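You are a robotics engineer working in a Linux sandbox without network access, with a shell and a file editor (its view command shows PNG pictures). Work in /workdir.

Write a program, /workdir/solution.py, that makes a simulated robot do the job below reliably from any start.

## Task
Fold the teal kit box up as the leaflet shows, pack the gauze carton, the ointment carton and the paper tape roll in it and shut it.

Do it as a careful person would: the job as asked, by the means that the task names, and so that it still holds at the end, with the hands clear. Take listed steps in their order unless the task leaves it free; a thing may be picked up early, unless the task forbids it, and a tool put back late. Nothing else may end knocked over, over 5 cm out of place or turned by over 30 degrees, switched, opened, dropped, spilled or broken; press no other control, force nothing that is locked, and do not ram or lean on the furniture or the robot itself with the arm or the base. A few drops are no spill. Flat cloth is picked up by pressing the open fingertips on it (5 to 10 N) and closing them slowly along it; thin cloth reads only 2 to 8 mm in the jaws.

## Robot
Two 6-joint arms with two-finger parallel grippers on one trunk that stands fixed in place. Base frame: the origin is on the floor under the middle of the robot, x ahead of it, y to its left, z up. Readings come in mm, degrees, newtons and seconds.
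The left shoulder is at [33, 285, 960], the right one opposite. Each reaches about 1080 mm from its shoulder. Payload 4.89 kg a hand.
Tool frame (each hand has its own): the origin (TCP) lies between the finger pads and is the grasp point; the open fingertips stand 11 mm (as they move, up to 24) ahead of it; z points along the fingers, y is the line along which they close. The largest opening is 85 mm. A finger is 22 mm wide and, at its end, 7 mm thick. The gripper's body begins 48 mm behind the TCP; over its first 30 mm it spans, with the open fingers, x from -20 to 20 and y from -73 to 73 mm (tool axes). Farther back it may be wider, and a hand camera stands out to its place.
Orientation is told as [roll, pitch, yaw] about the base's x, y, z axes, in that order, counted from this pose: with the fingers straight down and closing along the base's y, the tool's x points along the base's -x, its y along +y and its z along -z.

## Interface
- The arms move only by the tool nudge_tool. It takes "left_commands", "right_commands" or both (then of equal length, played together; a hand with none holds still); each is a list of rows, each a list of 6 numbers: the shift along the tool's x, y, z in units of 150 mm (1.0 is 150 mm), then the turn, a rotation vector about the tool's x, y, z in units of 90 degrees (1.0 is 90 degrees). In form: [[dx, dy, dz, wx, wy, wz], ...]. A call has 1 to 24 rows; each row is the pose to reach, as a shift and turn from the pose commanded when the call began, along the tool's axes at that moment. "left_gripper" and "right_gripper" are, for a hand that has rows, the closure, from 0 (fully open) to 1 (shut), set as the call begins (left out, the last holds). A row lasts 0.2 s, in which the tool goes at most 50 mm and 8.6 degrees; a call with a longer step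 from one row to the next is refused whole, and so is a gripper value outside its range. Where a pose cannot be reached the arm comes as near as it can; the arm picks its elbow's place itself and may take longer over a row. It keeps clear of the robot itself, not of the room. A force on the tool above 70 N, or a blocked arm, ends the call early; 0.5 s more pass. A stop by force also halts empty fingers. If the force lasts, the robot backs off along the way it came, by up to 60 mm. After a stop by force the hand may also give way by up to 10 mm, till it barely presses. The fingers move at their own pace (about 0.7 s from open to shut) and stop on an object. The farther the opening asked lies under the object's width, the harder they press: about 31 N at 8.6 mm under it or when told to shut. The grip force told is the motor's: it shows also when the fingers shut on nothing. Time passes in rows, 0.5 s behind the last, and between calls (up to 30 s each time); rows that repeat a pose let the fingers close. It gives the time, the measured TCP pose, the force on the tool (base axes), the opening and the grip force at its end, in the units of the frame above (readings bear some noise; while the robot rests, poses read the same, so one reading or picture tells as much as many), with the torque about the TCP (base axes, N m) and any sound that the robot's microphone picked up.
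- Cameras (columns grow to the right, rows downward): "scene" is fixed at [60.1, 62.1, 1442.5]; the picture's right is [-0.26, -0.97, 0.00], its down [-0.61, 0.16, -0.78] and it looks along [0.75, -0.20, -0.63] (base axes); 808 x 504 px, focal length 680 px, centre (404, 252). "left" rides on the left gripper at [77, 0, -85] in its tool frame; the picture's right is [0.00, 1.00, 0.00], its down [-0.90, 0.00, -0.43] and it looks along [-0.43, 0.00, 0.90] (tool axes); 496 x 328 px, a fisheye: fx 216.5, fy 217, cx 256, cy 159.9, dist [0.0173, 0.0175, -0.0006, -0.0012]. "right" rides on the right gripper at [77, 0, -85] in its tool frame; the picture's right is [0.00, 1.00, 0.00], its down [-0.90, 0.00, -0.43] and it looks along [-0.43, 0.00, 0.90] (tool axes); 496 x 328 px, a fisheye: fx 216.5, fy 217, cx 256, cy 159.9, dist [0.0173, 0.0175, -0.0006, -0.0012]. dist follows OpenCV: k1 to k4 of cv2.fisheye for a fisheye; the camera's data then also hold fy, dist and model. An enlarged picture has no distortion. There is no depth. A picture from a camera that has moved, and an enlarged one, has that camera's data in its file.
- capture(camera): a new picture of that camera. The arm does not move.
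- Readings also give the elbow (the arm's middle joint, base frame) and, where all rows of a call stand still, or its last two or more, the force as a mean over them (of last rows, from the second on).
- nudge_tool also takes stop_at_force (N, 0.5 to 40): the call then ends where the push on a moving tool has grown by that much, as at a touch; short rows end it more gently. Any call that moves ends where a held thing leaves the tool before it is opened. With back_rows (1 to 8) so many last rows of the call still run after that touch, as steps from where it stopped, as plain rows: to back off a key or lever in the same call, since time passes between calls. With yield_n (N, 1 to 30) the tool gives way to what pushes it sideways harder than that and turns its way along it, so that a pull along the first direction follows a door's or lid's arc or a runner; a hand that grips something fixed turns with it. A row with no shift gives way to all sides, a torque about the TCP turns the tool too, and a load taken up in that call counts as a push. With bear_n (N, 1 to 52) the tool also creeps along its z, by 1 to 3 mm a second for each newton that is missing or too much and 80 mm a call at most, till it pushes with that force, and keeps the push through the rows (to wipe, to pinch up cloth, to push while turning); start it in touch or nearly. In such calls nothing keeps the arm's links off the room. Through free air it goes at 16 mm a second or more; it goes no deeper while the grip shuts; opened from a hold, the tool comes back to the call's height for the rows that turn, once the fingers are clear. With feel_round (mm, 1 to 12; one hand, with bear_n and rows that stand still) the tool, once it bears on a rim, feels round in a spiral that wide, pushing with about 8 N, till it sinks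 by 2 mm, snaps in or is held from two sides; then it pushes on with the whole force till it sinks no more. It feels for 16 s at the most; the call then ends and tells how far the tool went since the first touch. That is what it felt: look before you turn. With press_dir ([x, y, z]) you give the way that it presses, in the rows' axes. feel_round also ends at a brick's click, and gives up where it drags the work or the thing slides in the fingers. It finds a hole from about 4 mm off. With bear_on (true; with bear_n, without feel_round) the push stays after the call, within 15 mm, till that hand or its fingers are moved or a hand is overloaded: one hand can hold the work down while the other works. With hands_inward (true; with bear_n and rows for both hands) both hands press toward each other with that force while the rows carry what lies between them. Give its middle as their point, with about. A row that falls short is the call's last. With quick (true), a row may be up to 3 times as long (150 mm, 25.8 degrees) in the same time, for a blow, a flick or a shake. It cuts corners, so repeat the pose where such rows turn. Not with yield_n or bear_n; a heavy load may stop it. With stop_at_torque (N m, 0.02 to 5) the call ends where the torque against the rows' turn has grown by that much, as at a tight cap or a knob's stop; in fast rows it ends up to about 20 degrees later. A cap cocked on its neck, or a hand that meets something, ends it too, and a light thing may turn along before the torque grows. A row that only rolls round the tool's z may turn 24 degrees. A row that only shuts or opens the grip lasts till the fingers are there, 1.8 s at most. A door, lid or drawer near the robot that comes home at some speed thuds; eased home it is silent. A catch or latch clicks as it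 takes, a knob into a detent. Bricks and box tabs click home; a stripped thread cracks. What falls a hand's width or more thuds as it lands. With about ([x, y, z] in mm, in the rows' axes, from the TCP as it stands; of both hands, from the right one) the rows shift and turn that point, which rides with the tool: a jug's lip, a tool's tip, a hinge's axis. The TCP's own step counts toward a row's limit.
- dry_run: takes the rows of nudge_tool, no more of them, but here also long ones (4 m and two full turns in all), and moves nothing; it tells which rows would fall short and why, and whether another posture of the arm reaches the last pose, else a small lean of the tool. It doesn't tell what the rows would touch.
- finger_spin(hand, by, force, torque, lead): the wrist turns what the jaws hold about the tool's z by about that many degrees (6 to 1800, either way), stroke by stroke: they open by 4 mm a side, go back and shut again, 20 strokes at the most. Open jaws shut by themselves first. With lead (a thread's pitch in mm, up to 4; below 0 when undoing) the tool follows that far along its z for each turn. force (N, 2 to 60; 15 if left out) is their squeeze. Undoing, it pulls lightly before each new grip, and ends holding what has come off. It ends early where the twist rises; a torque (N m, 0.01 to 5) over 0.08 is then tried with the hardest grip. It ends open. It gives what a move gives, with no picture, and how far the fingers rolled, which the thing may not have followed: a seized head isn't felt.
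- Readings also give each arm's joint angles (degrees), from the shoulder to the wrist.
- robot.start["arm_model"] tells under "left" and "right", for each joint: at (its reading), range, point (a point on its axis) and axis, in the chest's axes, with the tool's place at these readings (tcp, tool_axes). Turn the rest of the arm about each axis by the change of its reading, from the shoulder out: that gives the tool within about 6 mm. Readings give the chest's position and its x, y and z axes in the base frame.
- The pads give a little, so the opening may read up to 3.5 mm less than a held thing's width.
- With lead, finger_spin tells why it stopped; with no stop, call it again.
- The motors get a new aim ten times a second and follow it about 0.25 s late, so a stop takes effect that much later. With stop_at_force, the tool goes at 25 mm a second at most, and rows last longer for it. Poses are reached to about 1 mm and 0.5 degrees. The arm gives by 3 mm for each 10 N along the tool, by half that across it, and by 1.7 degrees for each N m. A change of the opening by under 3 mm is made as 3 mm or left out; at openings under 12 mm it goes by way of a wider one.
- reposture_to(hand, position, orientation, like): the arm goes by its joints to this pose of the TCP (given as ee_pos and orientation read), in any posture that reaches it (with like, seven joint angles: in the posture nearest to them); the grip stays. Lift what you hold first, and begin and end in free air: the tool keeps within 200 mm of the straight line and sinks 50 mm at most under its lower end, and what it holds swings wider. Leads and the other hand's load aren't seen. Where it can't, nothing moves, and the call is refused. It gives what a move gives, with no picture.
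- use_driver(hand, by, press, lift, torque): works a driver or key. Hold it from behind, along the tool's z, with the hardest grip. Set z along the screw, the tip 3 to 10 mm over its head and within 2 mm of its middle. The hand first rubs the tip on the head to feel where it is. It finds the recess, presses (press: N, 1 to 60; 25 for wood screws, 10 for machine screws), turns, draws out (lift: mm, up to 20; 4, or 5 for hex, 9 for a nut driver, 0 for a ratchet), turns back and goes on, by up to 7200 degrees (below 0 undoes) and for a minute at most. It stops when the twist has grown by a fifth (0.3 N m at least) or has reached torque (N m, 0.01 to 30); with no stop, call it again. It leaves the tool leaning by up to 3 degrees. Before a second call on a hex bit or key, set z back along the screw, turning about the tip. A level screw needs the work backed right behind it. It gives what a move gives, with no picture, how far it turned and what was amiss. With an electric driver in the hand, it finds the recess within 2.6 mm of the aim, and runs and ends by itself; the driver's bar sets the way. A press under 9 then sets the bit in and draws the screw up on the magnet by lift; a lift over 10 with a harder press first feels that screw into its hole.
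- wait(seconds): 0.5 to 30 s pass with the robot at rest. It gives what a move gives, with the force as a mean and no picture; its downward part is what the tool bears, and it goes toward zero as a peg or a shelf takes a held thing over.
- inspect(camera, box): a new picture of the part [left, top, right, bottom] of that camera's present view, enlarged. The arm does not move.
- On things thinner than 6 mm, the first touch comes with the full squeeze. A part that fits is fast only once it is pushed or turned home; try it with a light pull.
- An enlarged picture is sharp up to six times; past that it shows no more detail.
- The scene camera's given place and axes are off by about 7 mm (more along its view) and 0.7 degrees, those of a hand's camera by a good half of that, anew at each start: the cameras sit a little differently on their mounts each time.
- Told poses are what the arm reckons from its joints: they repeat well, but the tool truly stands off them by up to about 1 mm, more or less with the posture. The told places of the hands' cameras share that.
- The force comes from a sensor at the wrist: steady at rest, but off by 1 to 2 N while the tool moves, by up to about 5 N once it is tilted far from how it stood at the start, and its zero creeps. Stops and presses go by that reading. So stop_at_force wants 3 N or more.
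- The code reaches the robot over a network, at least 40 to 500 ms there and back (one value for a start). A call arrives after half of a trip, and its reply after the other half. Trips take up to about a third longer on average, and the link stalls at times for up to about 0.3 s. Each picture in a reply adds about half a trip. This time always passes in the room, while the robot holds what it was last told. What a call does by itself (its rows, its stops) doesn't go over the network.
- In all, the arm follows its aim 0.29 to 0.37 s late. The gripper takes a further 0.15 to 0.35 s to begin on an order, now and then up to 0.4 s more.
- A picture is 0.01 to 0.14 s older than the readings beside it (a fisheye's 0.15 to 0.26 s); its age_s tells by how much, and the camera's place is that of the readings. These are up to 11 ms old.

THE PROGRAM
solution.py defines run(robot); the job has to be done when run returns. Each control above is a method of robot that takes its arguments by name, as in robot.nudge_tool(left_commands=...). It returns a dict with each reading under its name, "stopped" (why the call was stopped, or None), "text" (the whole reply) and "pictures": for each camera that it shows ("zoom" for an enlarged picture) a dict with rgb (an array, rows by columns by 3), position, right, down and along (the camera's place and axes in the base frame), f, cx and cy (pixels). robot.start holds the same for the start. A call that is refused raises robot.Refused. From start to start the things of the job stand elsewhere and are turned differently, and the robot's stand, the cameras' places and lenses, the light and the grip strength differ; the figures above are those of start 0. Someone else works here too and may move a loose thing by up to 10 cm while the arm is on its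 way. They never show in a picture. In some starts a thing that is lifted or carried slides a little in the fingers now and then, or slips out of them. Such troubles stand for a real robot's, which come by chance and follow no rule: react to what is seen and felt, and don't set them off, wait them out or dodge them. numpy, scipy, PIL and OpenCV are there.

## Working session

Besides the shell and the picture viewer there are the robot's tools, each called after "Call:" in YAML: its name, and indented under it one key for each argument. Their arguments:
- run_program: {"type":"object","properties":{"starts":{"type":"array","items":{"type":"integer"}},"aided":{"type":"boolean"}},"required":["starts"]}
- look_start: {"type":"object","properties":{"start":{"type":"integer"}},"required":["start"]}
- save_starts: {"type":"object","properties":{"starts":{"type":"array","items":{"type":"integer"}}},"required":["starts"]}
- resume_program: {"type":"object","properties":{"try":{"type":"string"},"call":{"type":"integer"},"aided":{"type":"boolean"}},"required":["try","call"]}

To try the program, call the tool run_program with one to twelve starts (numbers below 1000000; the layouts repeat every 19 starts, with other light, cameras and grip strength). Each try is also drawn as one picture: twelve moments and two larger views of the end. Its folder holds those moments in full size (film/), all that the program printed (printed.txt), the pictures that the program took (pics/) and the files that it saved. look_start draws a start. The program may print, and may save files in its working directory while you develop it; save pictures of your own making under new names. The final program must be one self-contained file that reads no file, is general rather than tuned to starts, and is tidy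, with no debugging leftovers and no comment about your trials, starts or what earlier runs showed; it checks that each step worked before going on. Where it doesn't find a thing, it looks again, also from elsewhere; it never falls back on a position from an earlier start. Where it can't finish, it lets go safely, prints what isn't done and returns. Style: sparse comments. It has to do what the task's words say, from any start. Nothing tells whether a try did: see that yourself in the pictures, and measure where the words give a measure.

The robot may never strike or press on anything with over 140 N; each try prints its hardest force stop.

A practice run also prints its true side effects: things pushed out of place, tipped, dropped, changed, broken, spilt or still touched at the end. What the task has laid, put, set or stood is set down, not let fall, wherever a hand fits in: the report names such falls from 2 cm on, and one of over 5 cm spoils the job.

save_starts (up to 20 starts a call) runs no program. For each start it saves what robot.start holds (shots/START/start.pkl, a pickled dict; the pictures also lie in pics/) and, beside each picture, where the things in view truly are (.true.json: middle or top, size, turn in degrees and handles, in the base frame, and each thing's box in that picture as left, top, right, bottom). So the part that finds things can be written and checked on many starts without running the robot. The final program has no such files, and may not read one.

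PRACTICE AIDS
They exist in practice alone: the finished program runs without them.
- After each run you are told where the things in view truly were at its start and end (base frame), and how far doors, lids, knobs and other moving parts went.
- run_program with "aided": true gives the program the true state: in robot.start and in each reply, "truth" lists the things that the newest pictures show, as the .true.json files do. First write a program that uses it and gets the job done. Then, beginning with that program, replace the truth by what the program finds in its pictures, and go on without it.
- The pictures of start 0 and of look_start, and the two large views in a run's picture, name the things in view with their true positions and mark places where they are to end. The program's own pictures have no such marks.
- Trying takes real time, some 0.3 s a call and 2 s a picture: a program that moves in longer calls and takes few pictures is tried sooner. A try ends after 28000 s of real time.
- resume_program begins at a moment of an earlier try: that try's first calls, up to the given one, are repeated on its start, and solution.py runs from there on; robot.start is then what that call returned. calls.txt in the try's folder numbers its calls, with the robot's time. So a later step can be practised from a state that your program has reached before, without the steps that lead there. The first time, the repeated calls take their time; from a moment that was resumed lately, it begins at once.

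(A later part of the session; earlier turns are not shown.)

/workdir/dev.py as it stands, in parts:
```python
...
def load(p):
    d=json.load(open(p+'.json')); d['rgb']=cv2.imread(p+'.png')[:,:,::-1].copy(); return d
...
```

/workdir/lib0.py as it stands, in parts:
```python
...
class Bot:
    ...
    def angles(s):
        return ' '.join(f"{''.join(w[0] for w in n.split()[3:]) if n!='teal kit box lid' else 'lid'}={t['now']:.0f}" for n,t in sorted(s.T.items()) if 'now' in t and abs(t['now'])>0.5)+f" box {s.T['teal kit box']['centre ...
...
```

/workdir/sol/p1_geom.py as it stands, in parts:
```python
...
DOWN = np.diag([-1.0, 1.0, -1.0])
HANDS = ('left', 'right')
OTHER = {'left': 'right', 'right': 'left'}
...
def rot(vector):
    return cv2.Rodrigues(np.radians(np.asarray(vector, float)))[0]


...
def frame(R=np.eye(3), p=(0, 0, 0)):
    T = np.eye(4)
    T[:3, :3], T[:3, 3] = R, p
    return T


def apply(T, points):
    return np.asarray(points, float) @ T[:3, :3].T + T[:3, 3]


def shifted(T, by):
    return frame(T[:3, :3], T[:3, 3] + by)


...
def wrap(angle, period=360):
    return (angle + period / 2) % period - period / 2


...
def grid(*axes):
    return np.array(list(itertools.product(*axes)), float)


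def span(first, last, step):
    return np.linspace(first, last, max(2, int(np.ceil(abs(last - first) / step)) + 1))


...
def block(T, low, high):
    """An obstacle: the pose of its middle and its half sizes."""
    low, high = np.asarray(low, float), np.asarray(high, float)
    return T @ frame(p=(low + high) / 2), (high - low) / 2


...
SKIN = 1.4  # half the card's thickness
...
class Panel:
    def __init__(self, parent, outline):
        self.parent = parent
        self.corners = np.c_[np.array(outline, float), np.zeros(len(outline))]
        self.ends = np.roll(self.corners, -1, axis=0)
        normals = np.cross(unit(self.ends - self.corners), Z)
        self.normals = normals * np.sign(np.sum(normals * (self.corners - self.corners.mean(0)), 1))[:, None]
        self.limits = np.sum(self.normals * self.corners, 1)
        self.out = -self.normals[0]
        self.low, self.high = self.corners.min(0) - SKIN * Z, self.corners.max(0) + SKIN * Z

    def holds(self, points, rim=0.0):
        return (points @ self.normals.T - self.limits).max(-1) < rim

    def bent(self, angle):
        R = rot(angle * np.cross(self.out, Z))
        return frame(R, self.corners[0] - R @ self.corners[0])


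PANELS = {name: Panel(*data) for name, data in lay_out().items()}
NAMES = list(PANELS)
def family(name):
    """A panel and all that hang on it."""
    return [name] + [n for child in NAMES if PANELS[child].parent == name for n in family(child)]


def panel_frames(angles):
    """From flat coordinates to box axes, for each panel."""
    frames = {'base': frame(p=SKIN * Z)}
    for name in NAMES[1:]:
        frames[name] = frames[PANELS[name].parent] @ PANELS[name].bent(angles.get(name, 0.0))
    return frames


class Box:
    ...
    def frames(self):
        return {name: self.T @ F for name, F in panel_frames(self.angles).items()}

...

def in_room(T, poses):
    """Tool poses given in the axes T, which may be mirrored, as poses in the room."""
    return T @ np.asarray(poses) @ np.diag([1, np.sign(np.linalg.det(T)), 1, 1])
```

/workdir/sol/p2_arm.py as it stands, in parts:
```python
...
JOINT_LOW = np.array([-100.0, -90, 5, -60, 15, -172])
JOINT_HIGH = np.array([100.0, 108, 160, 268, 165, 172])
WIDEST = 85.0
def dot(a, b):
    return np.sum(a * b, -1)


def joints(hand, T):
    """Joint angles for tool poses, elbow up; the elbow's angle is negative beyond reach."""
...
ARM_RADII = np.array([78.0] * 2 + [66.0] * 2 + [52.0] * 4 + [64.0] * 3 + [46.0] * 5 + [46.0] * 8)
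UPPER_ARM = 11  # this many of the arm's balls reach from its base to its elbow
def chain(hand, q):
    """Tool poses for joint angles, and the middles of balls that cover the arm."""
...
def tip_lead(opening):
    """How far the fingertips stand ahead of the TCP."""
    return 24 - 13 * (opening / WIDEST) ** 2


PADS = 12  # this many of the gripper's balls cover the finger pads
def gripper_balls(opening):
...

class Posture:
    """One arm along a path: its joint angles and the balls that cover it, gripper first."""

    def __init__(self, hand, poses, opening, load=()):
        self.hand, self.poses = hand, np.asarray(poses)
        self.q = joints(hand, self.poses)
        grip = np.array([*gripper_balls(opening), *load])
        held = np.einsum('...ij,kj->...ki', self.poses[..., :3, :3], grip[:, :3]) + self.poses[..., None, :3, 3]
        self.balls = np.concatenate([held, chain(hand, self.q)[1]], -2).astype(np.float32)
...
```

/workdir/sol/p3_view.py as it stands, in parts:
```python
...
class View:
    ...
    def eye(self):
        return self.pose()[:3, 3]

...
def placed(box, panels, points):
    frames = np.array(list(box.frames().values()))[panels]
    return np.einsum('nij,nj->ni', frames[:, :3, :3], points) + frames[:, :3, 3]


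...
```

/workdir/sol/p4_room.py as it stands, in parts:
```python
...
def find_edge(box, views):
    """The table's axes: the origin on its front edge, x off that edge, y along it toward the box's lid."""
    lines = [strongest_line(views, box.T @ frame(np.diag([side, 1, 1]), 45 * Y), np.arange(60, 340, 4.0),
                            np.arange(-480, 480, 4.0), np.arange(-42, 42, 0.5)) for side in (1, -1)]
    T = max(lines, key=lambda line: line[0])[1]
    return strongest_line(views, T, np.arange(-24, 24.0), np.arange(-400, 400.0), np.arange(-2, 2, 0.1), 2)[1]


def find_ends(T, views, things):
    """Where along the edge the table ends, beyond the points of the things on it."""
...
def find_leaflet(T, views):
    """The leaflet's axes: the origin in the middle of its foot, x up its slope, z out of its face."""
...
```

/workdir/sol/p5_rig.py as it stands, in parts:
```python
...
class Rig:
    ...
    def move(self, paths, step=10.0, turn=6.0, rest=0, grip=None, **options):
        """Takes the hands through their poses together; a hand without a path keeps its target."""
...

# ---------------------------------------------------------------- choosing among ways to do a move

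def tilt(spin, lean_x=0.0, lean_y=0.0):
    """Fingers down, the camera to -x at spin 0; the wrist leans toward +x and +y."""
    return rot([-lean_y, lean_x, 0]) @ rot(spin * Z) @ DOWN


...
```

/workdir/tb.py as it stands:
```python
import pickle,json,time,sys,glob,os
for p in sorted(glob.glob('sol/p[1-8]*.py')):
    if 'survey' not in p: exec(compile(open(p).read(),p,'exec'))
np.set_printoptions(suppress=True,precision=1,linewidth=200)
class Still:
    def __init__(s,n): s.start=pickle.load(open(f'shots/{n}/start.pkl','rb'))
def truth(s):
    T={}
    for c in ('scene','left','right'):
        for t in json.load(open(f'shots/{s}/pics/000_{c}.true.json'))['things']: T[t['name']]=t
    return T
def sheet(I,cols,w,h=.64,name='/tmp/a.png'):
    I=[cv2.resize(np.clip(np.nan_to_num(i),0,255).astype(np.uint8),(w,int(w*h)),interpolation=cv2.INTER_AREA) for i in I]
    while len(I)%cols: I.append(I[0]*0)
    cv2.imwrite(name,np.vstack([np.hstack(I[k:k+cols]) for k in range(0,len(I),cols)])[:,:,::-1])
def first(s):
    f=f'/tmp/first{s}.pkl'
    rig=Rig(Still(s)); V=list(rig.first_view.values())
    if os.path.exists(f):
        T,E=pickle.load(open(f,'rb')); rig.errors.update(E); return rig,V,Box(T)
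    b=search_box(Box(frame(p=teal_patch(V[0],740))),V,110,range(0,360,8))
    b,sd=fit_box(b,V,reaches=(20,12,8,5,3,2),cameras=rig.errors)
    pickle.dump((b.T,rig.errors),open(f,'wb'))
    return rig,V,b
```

```bash
cd /workdir && python - <<'E'
s=open('sol/p5_rig.py').read()
s=s[:s.index('# ---------------------------------------------------------------- choosing among')]
open('sol/p5_rig.py','w').write(s)
s=open('sol/p1_geom.py').read()
a=s.index('def panel_frames'); b=s.index('def in_room')
s=s[:a]+'''def panel_frame(name, angles):
    """From flat coordinates to box axes."""
    panel = PANELS[name]
    return panel_frame(panel.parent, angles) @ panel.bent(angles.get(name, 0.0)) if panel.parent else frame(p=SKIN * Z)


def card(angles, names=NAMES):
    """Panels as obstacles, in box axes."""
    return [block(panel_frame(n, angles), PANELS[n].low, PANELS[n].high) for n in names]


def moved_blocks(T, blocks):
    return [(T @ pose, half) for pose, half in blocks]


class Box:
    def __init__(self, T, angles=None):
        self.T = T
        self.angles = dict.fromkeys(NAMES[1:], 0.0) | (angles or {})
        self.frames = {name: T @ panel_frame(name, self.angles) for name in NAMES}

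    def moved(self, shift=(0, 0, 0), yaw=0.0, angles=None):
        return Box(frame(rot(yaw * Z) @ self.T[:3, :3], self.T[:3, 3] + shift), self.angles | (angles or {}))

    def corners(self, names=NAMES):
        return np.vstack([apply(self.frames[n], PANELS[n].corners) for n in names])


'''+s[b:]
s=s.replace('''        self.out = -self.normals[0]
''','''        self.out = -self.normals[0]
        self.axis = np.cross(self.out, Z)
        self.length = np.ptp(self.corners @ self.out)
''').replace("R = rot(angle * np.cross(self.out, Z))","R = rot(angle * self.axis)")
open('sol/p1_geom.py','w').write(s)
s=open('sol/p3_view.py').read()
s=s.replace('box.frames()','box.frames')
open('sol/p3_view.py','w').write(s)
s=open('sol/p2_arm.py').read()
a=s.index('class Posture')
s=s[:a]+'''def carried(poses, balls):
    """The middles of balls that ride with the tool."""
    return np.einsum('...ij,kj->...ki', poses[..., :3, :3], balls[:, :3]) + poses[..., None, :3, 3]


def clearance(middles, radii, blocks):
    """How far balls stay from obstacles."""
    least = np.full(middles.shape[:-2], 500.0)
    for T, half in blocks:
        out = np.abs((middles - T[:3, 3]) @ T[:3, :3]) - half
        beyond = np.maximum(out, 0)
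        least = np.minimum(least, (np.sqrt(dot(beyond, beyond)) + np.minimum(out.max(-1), 0) - radii).min(-1))
    return least


def ball_gaps(a, ra, b, rb):
    square = dot(a, a)[..., :, None] + dot(b, b)[..., None, :] - 2 * a @ np.swapaxes(b, -1, -2)
    return (np.sqrt(np.maximum(square, 0)) - ra[:, None] - rb).min((-1, -2))


class Posture:
    """One arm along a path: the balls that cover it, gripper first."""

    def __init__(self, hand, poses, opening, load=()):
        grip = np.array([*gripper_balls(opening), *load])
        self.balls = np.concatenate([carried(poses, grip), chain(hand, joints(hand, poses))[1]], -2)
        self.radii = np.r_[grip[:, 3], ARM_RADII]
        self.gripper = len(grip)

    def own_room(self):
        """Clearance of hand and wrist from the own upper arm and from the trunk."""
        moving, upper = np.r_[PADS:self.gripper, -6:0], slice(self.gripper, self.gripper + UPPER_ARM)
        balls, radii = self.balls[..., moving, :], self.radii[moving]
        return np.minimum(ball_gaps(balls, radii, self.balls[..., upper, :], self.radii[upper]),
                          (balls[..., 0] - radii).min(-1) - 150)

    def room(self, blocks, first=0):
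        """Clearance from obstacles, of the balls from the given one on."""
        return clearance(self.balls[..., first:, :], self.radii[first:], blocks)
'''
s=s.replace('''    return np.sum(a * b, -1)''','''    return np.einsum('...i,...i', a, b)''')
open('sol/p2_arm.py','w').write(s)
E
mv sol/p7_survey.py exp/survey.py
cat > sol/p6_ways.py <<'E'
# ---------------------------------------------------------------- choosing among ways to do a move

NEVER = 1e3


def strain(room, comfort):
    return np.where(room < 0, NEVER, 10 * np.clip(1 - room / comfort, 0, 1) ** 2)


class Ways:
    """Ways for one hand to do a move. Make turns a choice into the stages of a path, in the work's axes;
    the last entry of a choice is its cost. The gripper keeps off the blocks; its pads may meet the touched."""

    def __init__(self, make, choices, blocks=(), touched=(), opening=0.0, load=()):
        self.make, self.opening, self.load, self.blocks = make, opening, load, list(blocks)
        paths = np.array([np.concatenate(make(*choice[:-1])) for choice in choices])
        grip = np.array([*gripper_balls(opening), *load])
        balls = carried(paths, grip)
        costs = (np.array([choice[-1] for choice in choices], float)
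                 + strain(clearance(balls, grip[:, 3], blocks).min(1), 6) / 2
                 + strain(clearance(balls[..., PADS:, :], grip[PADS:, 3], touched).min(1), 10) / 2)
        good = np.flatnonzero(costs < NEVER / 2)
        self.choices, self.costs = [choices[k][:-1] for k in good], costs[good]
        self.paths = paths[good][:, np.unique(np.linspace(0, paths.shape[1] - 1, 9).round().astype(int))]

    def rated(self, hand, T, walls, keep):
        """The best of them for this hand: their costs, their choices, and the arm's balls on the way."""
        poses = in_room(T, self.paths)
        q = joints(hand, poses)
        slack = np.minimum(q - JOINT_LOW, JOINT_HIGH - q).min((1, 2), initial=NEVER)
        costs = self.costs + strain(slack, 20) + NEVER * (np.ptp(q[..., 5], axis=1) > 170)
        best = [k for k in np.argsort(costs)[:keep] if costs[k] < NEVER]
        arm = Posture(hand, poses[best], self.opening, self.load)
        tall = [b for b in moved_blocks(T, self.blocks) if b[0][2, 3] > T[2, 3] + 70]
        costs = (costs[best] + strain(arm.own_room().min(1), 40) + strain(arm.room(walls).min(1), 25)
                 + strain(arm.room(tall, arm.gripper).min(1), 25))
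        order = [k for k in np.argsort(costs) if costs[k] < NEVER]
        return (costs[order], [self.choices[best[k]] for k in order],
                arm.balls[order][:, :, PADS - 2:], arm.radii[PADS - 2:])


def choose(T, walls, worker, helper=None, hands=HANDS, keep=80):
    """The cost of the easiest way to do a move, the working hand, and the choices for it and the helping hand."""
    best = (NEVER, None, None, None)
    for hand in hands:
        costs, choices, balls, radii = worker.rated(hand, T, walls, keep)
        if not choices or costs[0] >= best[0]:
            continue
        if helper is None:
            best = (costs[0], hand, choices[0], None)
            continue
        other_costs, other_choices, others, other_radii = helper.rated(OTHER[hand], T, walls, 3 * keep)
        for cost, choice, arm in zip(costs, choices, balls):
            count = np.searchsorted(other_costs, best[0] - cost - 0.3)
            if count == 0:
                break
            gaps = np.full(count, 500.0)
            for pose in arm[::2]:
                near = np.flatnonzero(gaps > 0)
                gaps[near] = np.minimum(gaps[near], ball_gaps(pose, radii, others[near], other_radii).min(1))
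            totals = cost + other_costs[:count] + strain(gaps - 4, 30)
            if totals.min() < best[0]:
                best = (totals.min(), hand, choice, other_choices[totals.argmin()])
    return best


# ---------------------------------------------------------------- the moves, in box axes

EDGE = 46.0  # where the table's edge runs under the box
TABLE_TOP = [block(np.eye(4), (-600, -900, -30), (EDGE, 900, 0))]
WALL_TOP = 50.8
PRELOAD = 5.0  # a finger that is sent this far into the card presses with about 15 N
FINGER = grid((-11, 11), (-7, 7), np.arange(-30, 0.1))  # the edges of the shut fingers, from the middle of their tip
SPINS = range(0, 360, 30)


def tilt(spin, lean_x=0.0, lean_y=0.0):
    """Fingers down, the camera to -x at spin 0; the wrist leans toward +x and +y."""
    return rot([-lean_y, lean_x, 0]) @ rot(spin * Z) @ DOWN


def tool(point, R, anchor=(0, 0, 24)):
    return frame(R, np.asarray(point, float) - R @ anchor)


def standing(point, R):
    """Shut fingers that stand on a level face at this point."""
    return tool(np.asarray(point, float) - (FINGER @ R[2]).min() * Z, R)


def touching(name, angles, R, spot):
    """Shut fingers that touch a panel's outer face, their tip behind this spot of it."""
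    F = panel_frame(name, angles)
    points = FINGER @ R.T @ F[:3, :3]
    reach = points[PANELS[name].holds(points + spot), 2].max()
    return tool(apply(F, spot - (SKIN + reach) * Z), R)


def raised(pose, height):
    return frame(pose[:3, :3], [*pose[:2, 3], height])


def swept(angles, name, last):
    """All panels as obstacles, one of them on its way to this angle."""
    still = [n for n in NAMES if n not in family(name)]
    return card(angles, still) + [b for a in span(angles[name], last, 30) for b in card(angles | {name: a}, family(name))]


def beside(angles, name):
    """The table and the panels that stay still while this one is folded."""
    return TABLE_TOP + card(angles, [n for n in NAMES if n not in family(name) + [PANELS[name].parent]])


def leans(most, step=10):
    steps = np.arange(-most, most + 1, step)
    return [(x, y) for x in steps for y in steps if np.hypot(x, y) <= most + 1]


def press_ways(spots, blocks, most=30, depth=PRELOAD):
    """A shut finger comes down on one of the spots (x, y, z, cost). Stages: above, pressing."""
    def make(x, y, z, spin, lean_x, lean_y):
        pose = standing((x, y, z), tilt(spin, lean_x, lean_y))
        return [raised(pose, 115)], [shifted(pose, -depth * Z)]

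    choices = [(x, y, z, spin, *lean, cost + np.hypot(*lean) / 20)
               for x, y, z, cost in spots for spin in SPINS for lean in leans(most, most / 2)]
    level = spots[0][2]
    tall = [b for b in blocks if b[0][2, 3] + np.abs(b[0][2, :3]) @ b[1] > level + 6]
    return Ways(make, choices, tall, TABLE_TOP)


def on_card(*spots):
    return [(x, y, 2 * SKIN, cost) for x, y, cost in spots]


def flip_ways(angles, name, bend, y):
    """A finger takes a side or a wing from below and folds it over. Stages: above, in, up, back, out."""
    panel = PANELS[name]
    out = panel.out
    flat = angles[name] < 45
    first = angles[name] - 18 if not flat else -12 if out[0] > 0 else np.degrees(np.arcsin(29 / panel.length))
    spot = panel.corners[0] * X + (panel.length - 12) * out + y * Y

    def make(spin, lean, sideways):
        def at(angle):
            R = rot(out[0] * (lean - np.interp(angle, (75, 165), (0, 25))) * Y) @ tilt(spin, 0, sideways)
            return touching(name, angles | {name: angle}, R, spot)

        start, back = at(first), [at(a) for a in span(bend - 10, 55, 20)]
        outside = shifted(start, (38 if flat else 8) * out)
        return ([raised(outside, 115)], [outside], [start], [at(a) for a in span(first, bend, 12)[1:]], back,
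                [raised(back[-1], 115)])

    usual = 45 if out[0] > 0 else 35
    choices = [(spin, lean, sideways, abs(wrap(spin, 180)) / 25 + abs(lean - usual) / 5 + abs(sideways) / 20)
               for spin in SPINS for lean in (usual - 8, usual, usual + 8) for sideways in (-30, -15, 0, 15, 30)]
    return Ways(make, choices, beside(angles, name))


def seesaw_ways(angles, name, bend, y):
    """Both open fingertips rock the blank over the table's edge, so that its far side rises.
    Stages: above, down on the card, tilted, flat again, out."""
    parent, pivot = PANELS[name].parent, EDGE * X
    anchor = (0, 0, tip_lead(WIDEST))

    def make(spin, sideways):
        R = tilt(spin, 0, sideways)
        corner = 11 * np.sin(np.radians(abs(sideways)))

        def on(back):
            F = panel_frame(parent, angles | {'back': back, 'lid': 0})
            return tool(apply(F, [EDGE - 13, y, SKIN + corner]), R, anchor)

        def rocked(angle, depth):
            return shifted(frame(rot(angle * Y), pivot) @ frame(p=-pivot) @ on(0), -depth * Z)

        risen = angles['back'] + angles['lid'] + 20 if parent == 'lid' and angles['back'] > 8 else 0
        way = [on(a) for a in np.linspace(risen, 0, 8)]
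        return ([raised(way[0], way[0][2, 3] + 90)], [shifted(way[0], 12 * Z), *way, rocked(0, 3)],
                [rocked(7, 3), rocked(14, 3)], [rocked(7, 4), rocked(-2, 8)], [rocked(0, -20), rocked(0, -100)])

    choices = [(spin, sideways, abs(sideways) / 8) for spin in (90, 270) for sideways in (-20, -10, 0, 10, 20)]
    flat = angles | {'back': 0, 'lid': 0}
    tall = [b for b in swept(flat, name, bend) if b[0][2, 3] > 8]
    return Ways(make, choices, tall, opening=WIDEST)


def ear_ways(angles, name, bend):
    """An upright finger sweeps an ear round into the tray. Stages as for a side."""
    panel = PANELS[name]
    spot = np.array([np.sign(panel.corners[0, 0]) * 104, panel.corners[0, 1] + 37 * panel.out[1], 0])

    def make(spin, lean_x, lean_y):
        def at(angle):
            return touching(name, angles | {name: angle}, tilt(spin, lean_x, lean_y), spot)

        first = angles[name] - 25
        start, back = at(first), [at(a) for a in span(bend - 10, 60, 20)]
        return ([raised(start, 115)], [start], [start], [at(a) for a in span(first, bend, 15)[1:]], back,
                [raised(back[-1], 115)])

    choices = [(spin, *lean, np.hypot(*lean) / 12) for spin in SPINS for lean in leans(20)]
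    return Ways(make, choices, beside(angles, name), card(angles, [panel.parent]))


def lift_ways(angles, name, bend):
    """A finger that lies nearly level lifts a wall or the flap by its overhanging end. Stages as for a side."""
    panel = PANELS[name]
    spot = np.array([64, 284, 0]) if name == 'flap' else np.array([76, 74 * panel.out[1], 0]) + 32 * panel.out

    def make(spin, lean, sideways):
        def at(angle):
            return touching(name, angles | {name: angle}, rot(sideways * Z) @ tilt(spin, lean), spot)

        start, back = at(min(angles[name], 60) - 16), [at(a) for a in span(bend - 10, 10, 20)]
        outside, off = shifted(start, 60 * X), shifted(back[-1], 70 * X)
        return ([raised(outside, 115)], [outside], [start], [at(a) for a in span(angles[name] - 10, bend, 12)], back,
                [off, raised(off, 115)])

    choices = [(spin, lean, turn * panel.out[1], (spin == 0) + abs(lean - 60) / 5 + turn / 8)
               for spin in (0, 180) for lean in (54, 60, 68) for turn in (0, 12, 24)]
    return Ways(make, choices, beside(angles, name))


ROLL_OPENING = 40.0


def roll_ways(angles):
    """One finger of the half open gripper pushes the front wall up and its inner wall over and down.
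    Stages: above, up and over, down, pinch, out."""
    lead = tip_lead(ROLL_OPENING)

    def make(spin, lean_x):
        side = 1 if spin == 0 else -1

        def at(y, z, lean=0.0, off=27):
            R = rot(lean * X) @ tilt(spin, lean_x)
            return tool((0, y, z + 11 * np.sin(np.radians(abs(lean_x)))), R, (0, side * off, lead))

        def polar(y, z, radius, angle):
            return y + radius * np.sin(np.radians(angle)), z + radius * np.cos(np.radians(angle))

        first = np.clip(angles['front'] - 14, 25, 60)
        up = [at(*polar(-75.4, SKIN, r, a - 90), 35) for a, r in zip(np.linspace(first, 90, 6), np.linspace(70, 90, 6))]
        over = [at(*polar(*polar(*polar(-74, 49.4, 7, 0.7 * a), SKIN, a - 90), 34, a), 35 * (1 - a / 80))
                for a in range(0, 81, 10)]
        outside = shifted(up[0], -40 * Y)
        return ([raised(outside, 130)], [outside, *up, *over], [at(-58.5, z, off=0) for z in (48, 8)],
                [at(y, 7, off=0) for y in (-63.4, -67.5, -70.5)], [at(-69, 7, off=0), at(-69, 90, off=0)])

    choices = [(spin, lean, abs(lean) / 4) for spin in (0, 180) for lean in (-20, -10, 0, 10, 20)]
    return Ways(make, choices, beside(angles, 'front'), opening=ROLL_OPENING)


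FRONT_FINGER = grid((-11, 11), (0,), np.arange(-30, 0.1, 2))
FRONT_FINGER = np.vstack([FRONT_FINGER + d * Y for d in (-3.5, 3.5)])


def shut_ways(angles):
    """From the near side, one finger of the open gripper swings the lid over, while the other comes to lie
    behind the back wall and keeps it upright. Stages: above, in, up, over, flap in, down, home, out."""
    def make(spin, lean, turn):
        side = 1 if spin == 180 else -1
        tip = np.array([0, 46 * side, tip_lead(WIDEST)])

        def at(wall, lid, x, roll, behind=None):
            R = rot(-roll * X) @ rot(turn * Z) @ tilt(spin, lean)
            F = panel_frame('lid', {'back': wall, 'lid': lid})
            pusher, backer = ((FRONT_FINGER - d * tip * Y) @ R.T + x * X for d in (0, 2))
            point = apply(F, [x, 122, -SKIN - (pusher[pusher[:, 0] < 88.6] @ F[:3, 2]).max()])
            along = 80
            if behind is not None:
                along = (75.4 + behind - backer[backer[:, 0] < 92, 1].min() - point[1]) / F[1, 1]
            return tool(point + along * F[:3, 1], R, tip)

        def rising(total):
            return at(0.62 * total, 0.38 * total, np.interp(total, (20, 70), (74, 70)), np.interp(total, (0, 90), (20, 45)))

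        def lowering(lid, behind=0):
            return at(90, lid, 70, min(45, 105 - lid), behind)

        start = at(-3, 0, 74, 20)
        outside = shifted(start, 60 * X)
        return ([raised(outside, 115)], [outside, start], [rising(t) for t in range(0, 121, 8)],
                [rising(128), rising(136), lowering(52, 4), lowering(56, 1), lowering(62)],
                [lowering(a) for a in (61, 60, 66, 72, 78)], [lowering(a) for a in range(80, 93, 2)],
                [shifted(lowering(92), 70 * Z)])

    choices = [(spin, lean, turn, (spin == 0) + abs(lean - 60) / 2 + abs(turn) / 2)
               for spin in (0, 180) for lean in (55, 60, 65) for turn in (0,)]
    return Ways(make, choices, TABLE_TOP + card(angles, ['near side']), opening=WIDEST)


def guide_ways(angles):
    """A shut finger holds the tray by the top of its front wall and guides the flap in behind it.
    Stages: above, holding, leaning back, upright again, out."""
    def make(x, spin, lean_x):
        def at(lean, y=-63, up=0):
            R = rot(lean * X) @ tilt(spin, lean_x)
            height = WALL_TOP + (75.4 + y) * np.tan(np.radians(lean)) + 7 * np.sin(np.radians(abs(lean_x)))
            return tool((x, y, height - PRELOAD + up), R, (-11, 0, 24))

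        return ([at(5, up=60)], [at(5, up=15), at(5)], [at(15), at(30), at(40)], [at(20), at(5)],
                [at(5, -72, 10), at(5, -110, 60)])

    choices = [(x, 90, lean, abs(x) / 10 + abs(lean) / 3) for x in (-20, 0) for lean in (-20, -10, 0, 10)]
    raised_lid = [b for total in (90, 120) for b in card(angles | {'back': 0.62 * total, 'lid': 0.38 * total}, family('lid'))]
    return Ways(make, choices, raised_lid)
E
cat > t_plan.py <<'E'
exec(open('tb.py').read())
def room(s):
    f=f'/tmp/room{s}.pkl'
    if not os.path.exists(f):
        rig,V,b=first(s); t=find_edge(b,V); T=truth(s); t[2,3]=740; b.T[2,3]=740
        items={n:frame(rot(T[n]['yaw']*Z),[*T[n]['centre'][:2],740]) for n in SIZES}
        e=find_ends(t,V,np.vstack([b.corners()]+[P[:3,3] for P in items.values()]))
        if t[0,1]>0: e[0]=e[1]-990
        else: e[1]=e[0]+990
        pickle.dump((b.T,t,e,find_leaflet(t,V),items),open(f,'wb'))
    return pickle.load(open(f,'rb'))
def steps():
    A=dict.fromkeys(NAMES[1:],0.); S={}
    def T(n,f):
        t0=time.time(); S[n]=f(); print(n,[len(w.choices) for w in S[n] if w],round(time.time()-t0,1),end='; ')
    T('fs',lambda:(flip_ways(A,'far side',160,0),seesaw_ways(A,'far side',160,0))); A=A|{'far side':88,'far front ear':-26,'far back ear':-26}
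    T('ns',lambda:(flip_ways(A,'near side',160,0),press_ways(on_card((0,0,0),(-20,0,1)),swept(A,'near side',155)))); A=A|{'near side':88,'near front ear':-26,'near back ear':-26}
    for e in ('far back','near back','far front','near front'):
        n=e+' ear'; sx=-1 if 'far' in e else 1; sy=1 if 'back' in e else -1
        T(e,lambda:(ear_ways(A,n,156),press_ways(on_card((-10*sx,-20*sy,0),(-35*sx,-35*sy,1.5)),swept(A,n,156)))); A=A|{n:92}
    T('fw',lambda:(lift_ways(A,'front',90),press_ways(on_card((10,-10,0),(0,25,1)),swept(A,'front',90)))); A=A|{'front':48}
    T('ro',lambda:(roll_ways(A),press_ways(on_card((0,25,0),(0,45,1)),swept(A,'front',90)))); A=A|{'front':90,'top':90,'inner':90}
    T('bw',lambda:(lift_ways(A,'back',90),press_ways(on_card((10,5,0),(0,-20,1)),swept(A,'back',90)))); A=A|{'back':30}
    B=A|{'back':0}
    T('fg',lambda:(flip_ways(B,'far wing',166,204),seesaw_ways(A,'far wing',166,204))); A=B|{'far wing':98}
    T('ng',lambda:(flip_ways(A,'near wing',166,204),press_ways(on_card((0,204,0),(-20,200,1)),swept(A,'near wing',166)))); A=A|{'near wing':98}
    T('fl',lambda:(lift_ways(A,'flap',115),press_ways(on_card((0,215,0),(-10,190,1)),swept(A,'flap',115)))); A=A|{'flap':58}
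    T('sh',lambda:(shut_ways(A),guide_ways(A)))
    print(); return S
if __name__=='__main__':
    S=steps()
    for s in map(int,sys.argv[1:]):
        B,t,e,L,items=room(s); inv=np.linalg.inv(t)
        far=1 if t[0,1]>0 else 0
        walls=[block(t,(-900,-2000,-700),(-520,2000,1500)),block(L,(0,-220,-60),(330,220,5)),block(t,(-900,e[1],-700),(900,e[1]+300,1500)) if far else block(t,(-900,e[0]-300,-700),(900,e[0],1500))]
        print('start',s,'ends',np.round(e),'box',apply(inv,B[:3,3]).round(),{n[0]:apply(inv,P[:3,3])[:2].round().tolist() for n,P in items.items()},list(S))
        for u in np.arange(e[0]+100,e[1]-290,60):
            t0=time.time(); r=[choose(t@frame(p=(-EDGE,u,0)),walls,*w) for w in S.values()]
            print(f'{u:5.0f}',*[f"{c[0]:3.0f}{c[1][0]}" if c[1] else '  --' for c in r],round(time.time()-t0,1))
E
python -W ignore t_plan.py 0 2 3 18
```

```text
fs [178, 10] 0.3; ns [180, 286] 0.4; far back [130, 276] 0.3; near back [130, 274] 0.3; far front [130, 225] 0.3; near front [130, 221] 0.3; fw [18, 167] 0.1; ro [10, 212] 0.0; bw [18, 143] 0.1; fg [178, 10] 0.3; ng [179, 298] 0.4; fl [10, 248] 0.1; sh [6, 0] 0.0; 
start 0 ends [-427.  563.] box [-156.  -47.    0.] {'g': [-57.0, 334.0], 'o': [-227.0, 420.0], 'p': [-349.0, -223.0]} ['fs', 'ns', 'far back', 'near back', 'far front', 'near front', 'fw', 'ro', 'bw', 'fg', 'ng', 'fl', 'sh']
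 -327   3l   6r   2r   1r   2l   4r   --   --   8r   6l   1l   6r   -- 2.0
 -267   3l   5r   2r   1r   2l   2l   --  22l   6r   7l   2l   6r   -- 1.7
 -207   3l   2l   2r   1r   2l   2l   --  11l   4r   7l   1r   6r   -- 1.4
 -147   3l   2l   2r   1r   2l   2l   --   4l   3r   7l   1r   6r   -- 1.4
  -87   3l   2l   2l   1r   2l   2l   4l   2l   2r   7l   1r   7r   -- 1.3
  -27   3l   2l   2r   1r   2l   2l   3l   2l   3r   --   2r   8r   -- 1.3
   33   3l   2r   2r   1r   2l   2l   3l   2l   3r   --   --   --   -- 0.7
   93   3l   2r   3r   1r   2l   2l   3l   2l   3r   --   --   --   -- 0.5
  153   5l   2l   3r   1r   2l   2l   3l   --   4r   --   --   --   -- 0.4
  213   --   8r   9r   2r   3l   2l   3l   --   --   --   --   --   -- 0.2
start 2 ends [-485.  505.] box [-123.  -46.    0.] {'g': [-111.0, 330.0], 'o': [-356.0, 255.0], 'p': [-145.0, -274.0]} ['fs', 'ns', 'far back', 'near back', 'far front', 'near front', 'fw', 'ro', 'bw', 'fg', 'ng', 'fl', 'sh']
 -385   5l   4r   4l  14r   --   --   --   --  16l   3l   1r   6r   -- 1.2
 -325   3l   2r   2l   6r  22l  10r  24l   --   4r   3l   1r   6r   -- 1.7
 -265   3l   2r   2l   3r   8r   3r   6r   --   3r   3l   1r   6r   -- 2.1
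 -205   3l   2r   2l   2r   3r   2r   2r   --   3r   3l   1r   6r   -- 1.5
 -145   3l   2r   2l   1r   2l   2r   2r   --   3r   4l   1r   7r   -- 1.7
  -85   3l   2r   2l   1r   2l   2r   2r   --   3r   4l   1r   --   -- 1.4
  -25   3l   2r   2l   2r   2l   2r   2r   7r   3r   --   2r   --   -- 1.3
   35   4l   2r   2l   4r   2l   2r   2r   7r   3r   --   2r   --   -- 1.1
   95   7l   2r   2l  12l   2l   2r   2r   7r   3r   --   --   --   -- 0.8
  155   --   2r   2l   --  11l   2r   2r   9r   --   --   --   --   -- 0.4
start 3 ends [-439.  551.] box [-190.  -45.    0.] {'g': [-109.0, -318.0], 'o': [-301.0, -328.0], 'p': [-319.0, 422.0]} ['fs', 'ns', 'far back', 'near back', 'far front', 'near front', 'fw', 'ro', 'bw', 'fg', 'ng', 'fl', 'sh']
 -339   --   --   --   --   --   --   --   --   --   --   --   --   -- 0.1
 -279   --   --   --   --   --   --   --   --   --  18l   3r  18r   -- 0.1
 -219   --   --   --   --   --   --   --   --   --  13l   1r  13l   -- 0.2
 -159   --   --   --   --   --   --   --   --   --   7l   2r   --   -- 0.3
  -99   --   --   2l   --   4r   2r   5r   --   --   3l   2r   --   -- 0.3
  -39  20l   3r   2l   2l   3r   2r   4r  12r   --   3l   3r   --   -- 0.5
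   21  15l   2r   1l   2l   3r   2r   3r   2r   --   4l   7r   --   -- 0.7
   81   3l   2r   1l   2l   2r   2r   2r   2r   --   5l  23r   --   -- 0.8
  141   3l   2r   1l   2l   2l   2r   3r   2r   --   5l   --   --   -- 1.0
  201   3l   5r   1l   2l   3l   2r   4r   2r   --   9l   --   --   -- 1.2
start 18 ends [-512.  478.] box [-161.  -38.    0.] {'g': [-78.0, -272.0], 'o': [-192.0, -317.0], 'p': [-143.0, 346.0]} ['fs', 'ns', 'far back', 'near back', 'far front', 'near front', 'fw', 'ro', 'bw', 'fg', 'ng', 'fl', 'sh']
 -412   --   --   --   --   --   --   --   --   --   --   1r   6r   -- 0.1
 -352   --   --   --   --   --   --   --   --   --   --   1r   6r   -- 0.3
 -292   --   4r   --   6r   --   --   --   --   --  13l   1r   6r   -- 0.4
 -232   --   2r  19l   2r   6l   --   --   --   8r  10l   1r   6r   -- 0.7
 -172  13l   2r   2l   1r   2l   --   --   --   3r   3l   1r   6r   -- 0.9
 -112  13l   2r   2l   1r   2l   4r   4r   --   3r   4l   1r   6r   -- 1.3
  -52  12l   2r   1l   1r   2l   2r   3r   --   3r   7l   1r   6r   -- 1.4
    8  11l   2r   1l   1r   2l   2r   3r   --   3r   9l   1r   8l   -- 1.5
   68   3l   2r   1l   1r   2l   2r   3r   --   3r   8l   1r  15l   -- 1.9
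  128   4l   2r   1l   1r   2l   2r   3r   7l   3r   8l   2r   --   -- 1.4
```

```bash
cd /workdir && sed -i 's/for total in (90, 120) for b/for total in (90, 104) for b/' sol/p6_ways.py && cat > t_why.py <<'E'
exec(open('t_plan.py').read().split("if __name__")[0])
S=steps()
def walls_of(s):
    B,t,e,L,items=room(s); far=1 if t[0,1]>0 else 0
    return t,e,[block(t,(-900,-2000,-700),(-520,2000,1500)),block(L,(0,-220,-60),(330,220,5)),block(t,(-900,e[1],-700),(900,e[1]+300,1500)) if far else block(t,(-900,e[0]-300,-700),(900,e[0],1500))]
for a in sys.argv[1:]:
    s,n=a.split(':'); t,e,walls=walls_of(int(s)); print(a)
    for u in np.arange(e[0]+100,e[1]-290,100):
        T=t@frame(p=(-EDGE,u,0)); out=[]
        for w in S[n]:
            for h in HANDS:
                c,ch,_,_=w.rated(h,T,walls,300); q=joints(h,in_room(T,w.paths)); sl=np.minimum(q-JOINT_LOW,JOINT_HIGH-q).min(1); k=sl.min(1).argmax()
                out.append(f'{h[0]} {len(ch)}/{(sl.min(1)>0).sum()} '+(f'{c[0]:.0f}' if ch else f'q{sl[k].argmin()+1}:{sl[k].min():.0f}'))
        c=choose(T,walls,*S[n]); print(f'{u:5.0f}',' | '.join(out),'=>',round(c[0]),c[1],*[[round(float(v)) for v in x] for x in c[2:] if x])
E
python -W ignore t_why.py 3:bw 3:fl 3:sh 0:sh 2:sh 18:sh 2:ro 18:ro
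```

```text
fs [178, 10] 0.4; ns [180, 286] 0.5; far back [130, 276] 0.4; near back [130, 274] 0.4; far front [130, 225] 0.4; near front [130, 221] 0.5; fw [18, 167] 0.1; ro [10, 212] 0.0; bw [18, 143] 0.1; fg [178, 10] 0.5; ng [179, 298] 0.7; fl [10, 248] 0.1; sh [6, 8] 0.0; 
3:bw
 -339 l 0/0 q3:-94 | r 18/18 3 | l 0/0 q3:-110 | r 12/130 5 => 1000 None
 -239 l 0/0 q3:-61 | r 18/18 3 | l 0/0 q3:-73 | r 65/137 1 => 1000 None
 -139 l 0/0 q3:-32 | r 18/18 4 | l 0/0 q3:-39 | r 76/135 1 => 1000 None
  -39 l 0/0 q3:-6 | r 6/6 10 | l 0/0 q3:-9 | r 82/135 1 => 1000 None
   61 l 0/12 q5:22 | r 0/0 q3:-8 | l 0/65 q2:45 | r 96/136 1 => 1000 None
  161 l 0/18 q1:27 | r 0/0 q4:-31 | l 42/129 1 | r 103/136 1 => 1000 None
3:fl
 -339 l 0/0 q3:-36 | r 10/10 7 | l 0/0 q3:-20 | r 232/232 0 => 1000 None
 -239 l 0/0 q3:-9 | r 0/0 q3:-3 | l 5/5 2 | r 235/235 0 => 1000 None
 -139 l 0/10 q5:21 | r 0/0 q3:-17 | l 134/134 0 | r 237/237 0 => 1000 None
  -39 l 0/10 q5:21 | r 0/0 q4:-40 | l 210/210 0 | r 239/239 0 => 1000 None
   61 l 0/10 q5:21 | r 0/0 q2:-106 | l 231/231 0 | r 236/236 0 => 1000 None
  161 l 0/10 q1:17 | r 0/0 q3:-6 | l 233/233 0 | r 205/239 0 => 1000 None
3:sh
 -339 l 0/0 q3:-128 | r 6/6 1 | l 0/0 q3:-221 | r 0/0 q3:-23 => 1000 None
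 -239 l 0/0 q3:-92 | r 6/6 6 | l 0/0 q3:-175 | r 0/3 q6:10 => 1000 None
 -139 l 0/0 q3:-59 | r 0/0 q3:-10 | l 0/0 q3:-132 | r 8/8 1 => 1000 None
  -39 l 0/0 q3:-29 | r 0/0 q4:-26 | l 0/0 q3:-93 | r 8/8 1 => 1000 None
   61 l 0/2 q5:9 | r 0/0 q2:-76 | l 0/0 q3:-58 | r 8/8 0 => 1000 None
  161 l 0/6 q5:9 | r 0/0 q4:-74 | l 0/0 q3:-25 | r 8/8 0 => 1000 None
0:sh
 -327 l 6/6 0 | r 3/3 1 | l 6/8 9 | r 8/8 0 => 10 right [180, 60, 0] [0, 90, -10]
 -227 l 0/0 q3:-14 | r 3/3 2 | l 8/8 0 | r 8/8 0 => 2 right [180, 60, 0] [0, 90, 0]
 -127 l 0/0 q3:-44 | r 4/4 4 | l 8/8 0 | r 8/8 0 => 4 right [180, 60, 0] [0, 90, 0]
  -27 l 0/0 q3:-76 | r 6/6 5 | l 8/8 0 | r 8/8 0 => 5 right [180, 60, 0] [0, 90, 0]
   73 l 0/0 q3:-112 | r 6/6 5 | l 8/8 0 | r 8/8 0 => 5 right [180, 60, 0] [0, 90, 0]
  173 l 0/0 q3:-151 | r 6/6 5 | l 6/6 1 | r 8/8 0 => 6 right [180, 60, 0] [0, 90, 0]
2:sh
 -385 l 6/6 0 | r 5/5 5 | l 0/0 q3:-8 | r 0/8 q1:24 => 1000 None
 -285 l 6/6 0 | r 6/6 5 | l 0/0 q3:-4 | r 0/8 q1:33 => 1000 None
 -185 l 4/4 4 | r 6/6 5 | l 0/3 q3:7 | r 8/8 2 => 1000 None
  -85 l 0/0 q3:-26 | r 6/6 5 | l 8/8 1 | r 8/8 0 => 6 right [180, 60, 0] [0, 90, 0]
   15 l 0/0 q3:-53 | r 0/0 q3:-23 | l 8/8 0 | r 6/6 0 => 1000 None
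  115 l 0/0 q3:-83 | r 0/0 q3:-52 | l 8/8 0 | r 3/3 3 => 1000 None
18:sh
 -412 l 0/0 q3:-64 | r 0/0 q3:-28 | l 0/0 q3:-114 | r 0/0 q3:-153 => 1000 None
 -312 l 0/0 q3:-36 | r 6/6 0 | l 0/0 q3:-76 | r 0/0 q3:-115 => 1000 None
 -212 l 0/0 q3:-12 | r 6/6 0 | l 0/0 q3:-43 | r 0/0 q3:-81 => 1000 None
 -112 l 4/4 4 | r 6/6 0 | l 0/0 q3:-12 | r 0/0 q3:-50 => 1000 None
  -12 l 3/3 3 | r 6/6 0 | l 3/3 9 | r 0/0 q3:-22 => 9 right [180, 60, 0] [0, 90, 0]
   88 l 3/3 1 | r 6/6 7 | l 4/4 8 | r 2/2 4 => 15 right [180, 60, 0] [0, 90, 0]
2:ro
 -385 l 0/1 q3:1 | r 0/6 q1:12 | l 123/149 1 | r 172/192 0 => 1000 None
 -285 l 0/0 q3:-2 | r 0/8 q1:22 | l 196/202 0 | r 201/201 0 => 1000 None
 -185 l 0/2 q3:3 | r 0/9 q1:31 | l 202/202 0 | r 201/201 0 => 1000 None
  -85 l 0/4 q3:9 | r 2/10 15 | l 202/202 0 | r 145/145 0 => 1000 None
   15 l 10/10 2 | r 8/8 0 | l 202/202 0 | r 65/65 1 => 7 right [0, 10] [0, 45, 3, 330, -15, 15]
  115 l 10/10 0 | r 4/4 2 | l 190/190 0 | r 27/27 1 => 7 right [0, 10] [0, 45, 3, 330, -15, 15]
18:ro
 -412 l 0/0 q3:-177 | r 0/0 q3:-205 | l 18/18 2 | r 0/0 q3:-35 => 1000 None
 -312 l 0/0 q3:-135 | r 0/0 q3:-163 | l 92/92 1 | r 0/0 q3:-10 => 1000 None
 -212 l 0/0 q3:-96 | r 0/0 q3:-124 | l 183/183 0 | r 50/50 1 => 1000 None
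 -112 l 0/0 q3:-61 | r 0/0 q3:-88 | l 211/211 0 | r 135/135 0 => 1000 None
  -12 l 0/0 q3:-29 | r 0/0 q3:-56 | l 211/211 0 | r 184/184 0 => 1000 None
   88 l 2/2 5 | r 0/0 q3:-27 | l 209/209 0 | r 208/208 0 => 9 left [0, -20] [0, 45, 3, 0, 15, 15]
```

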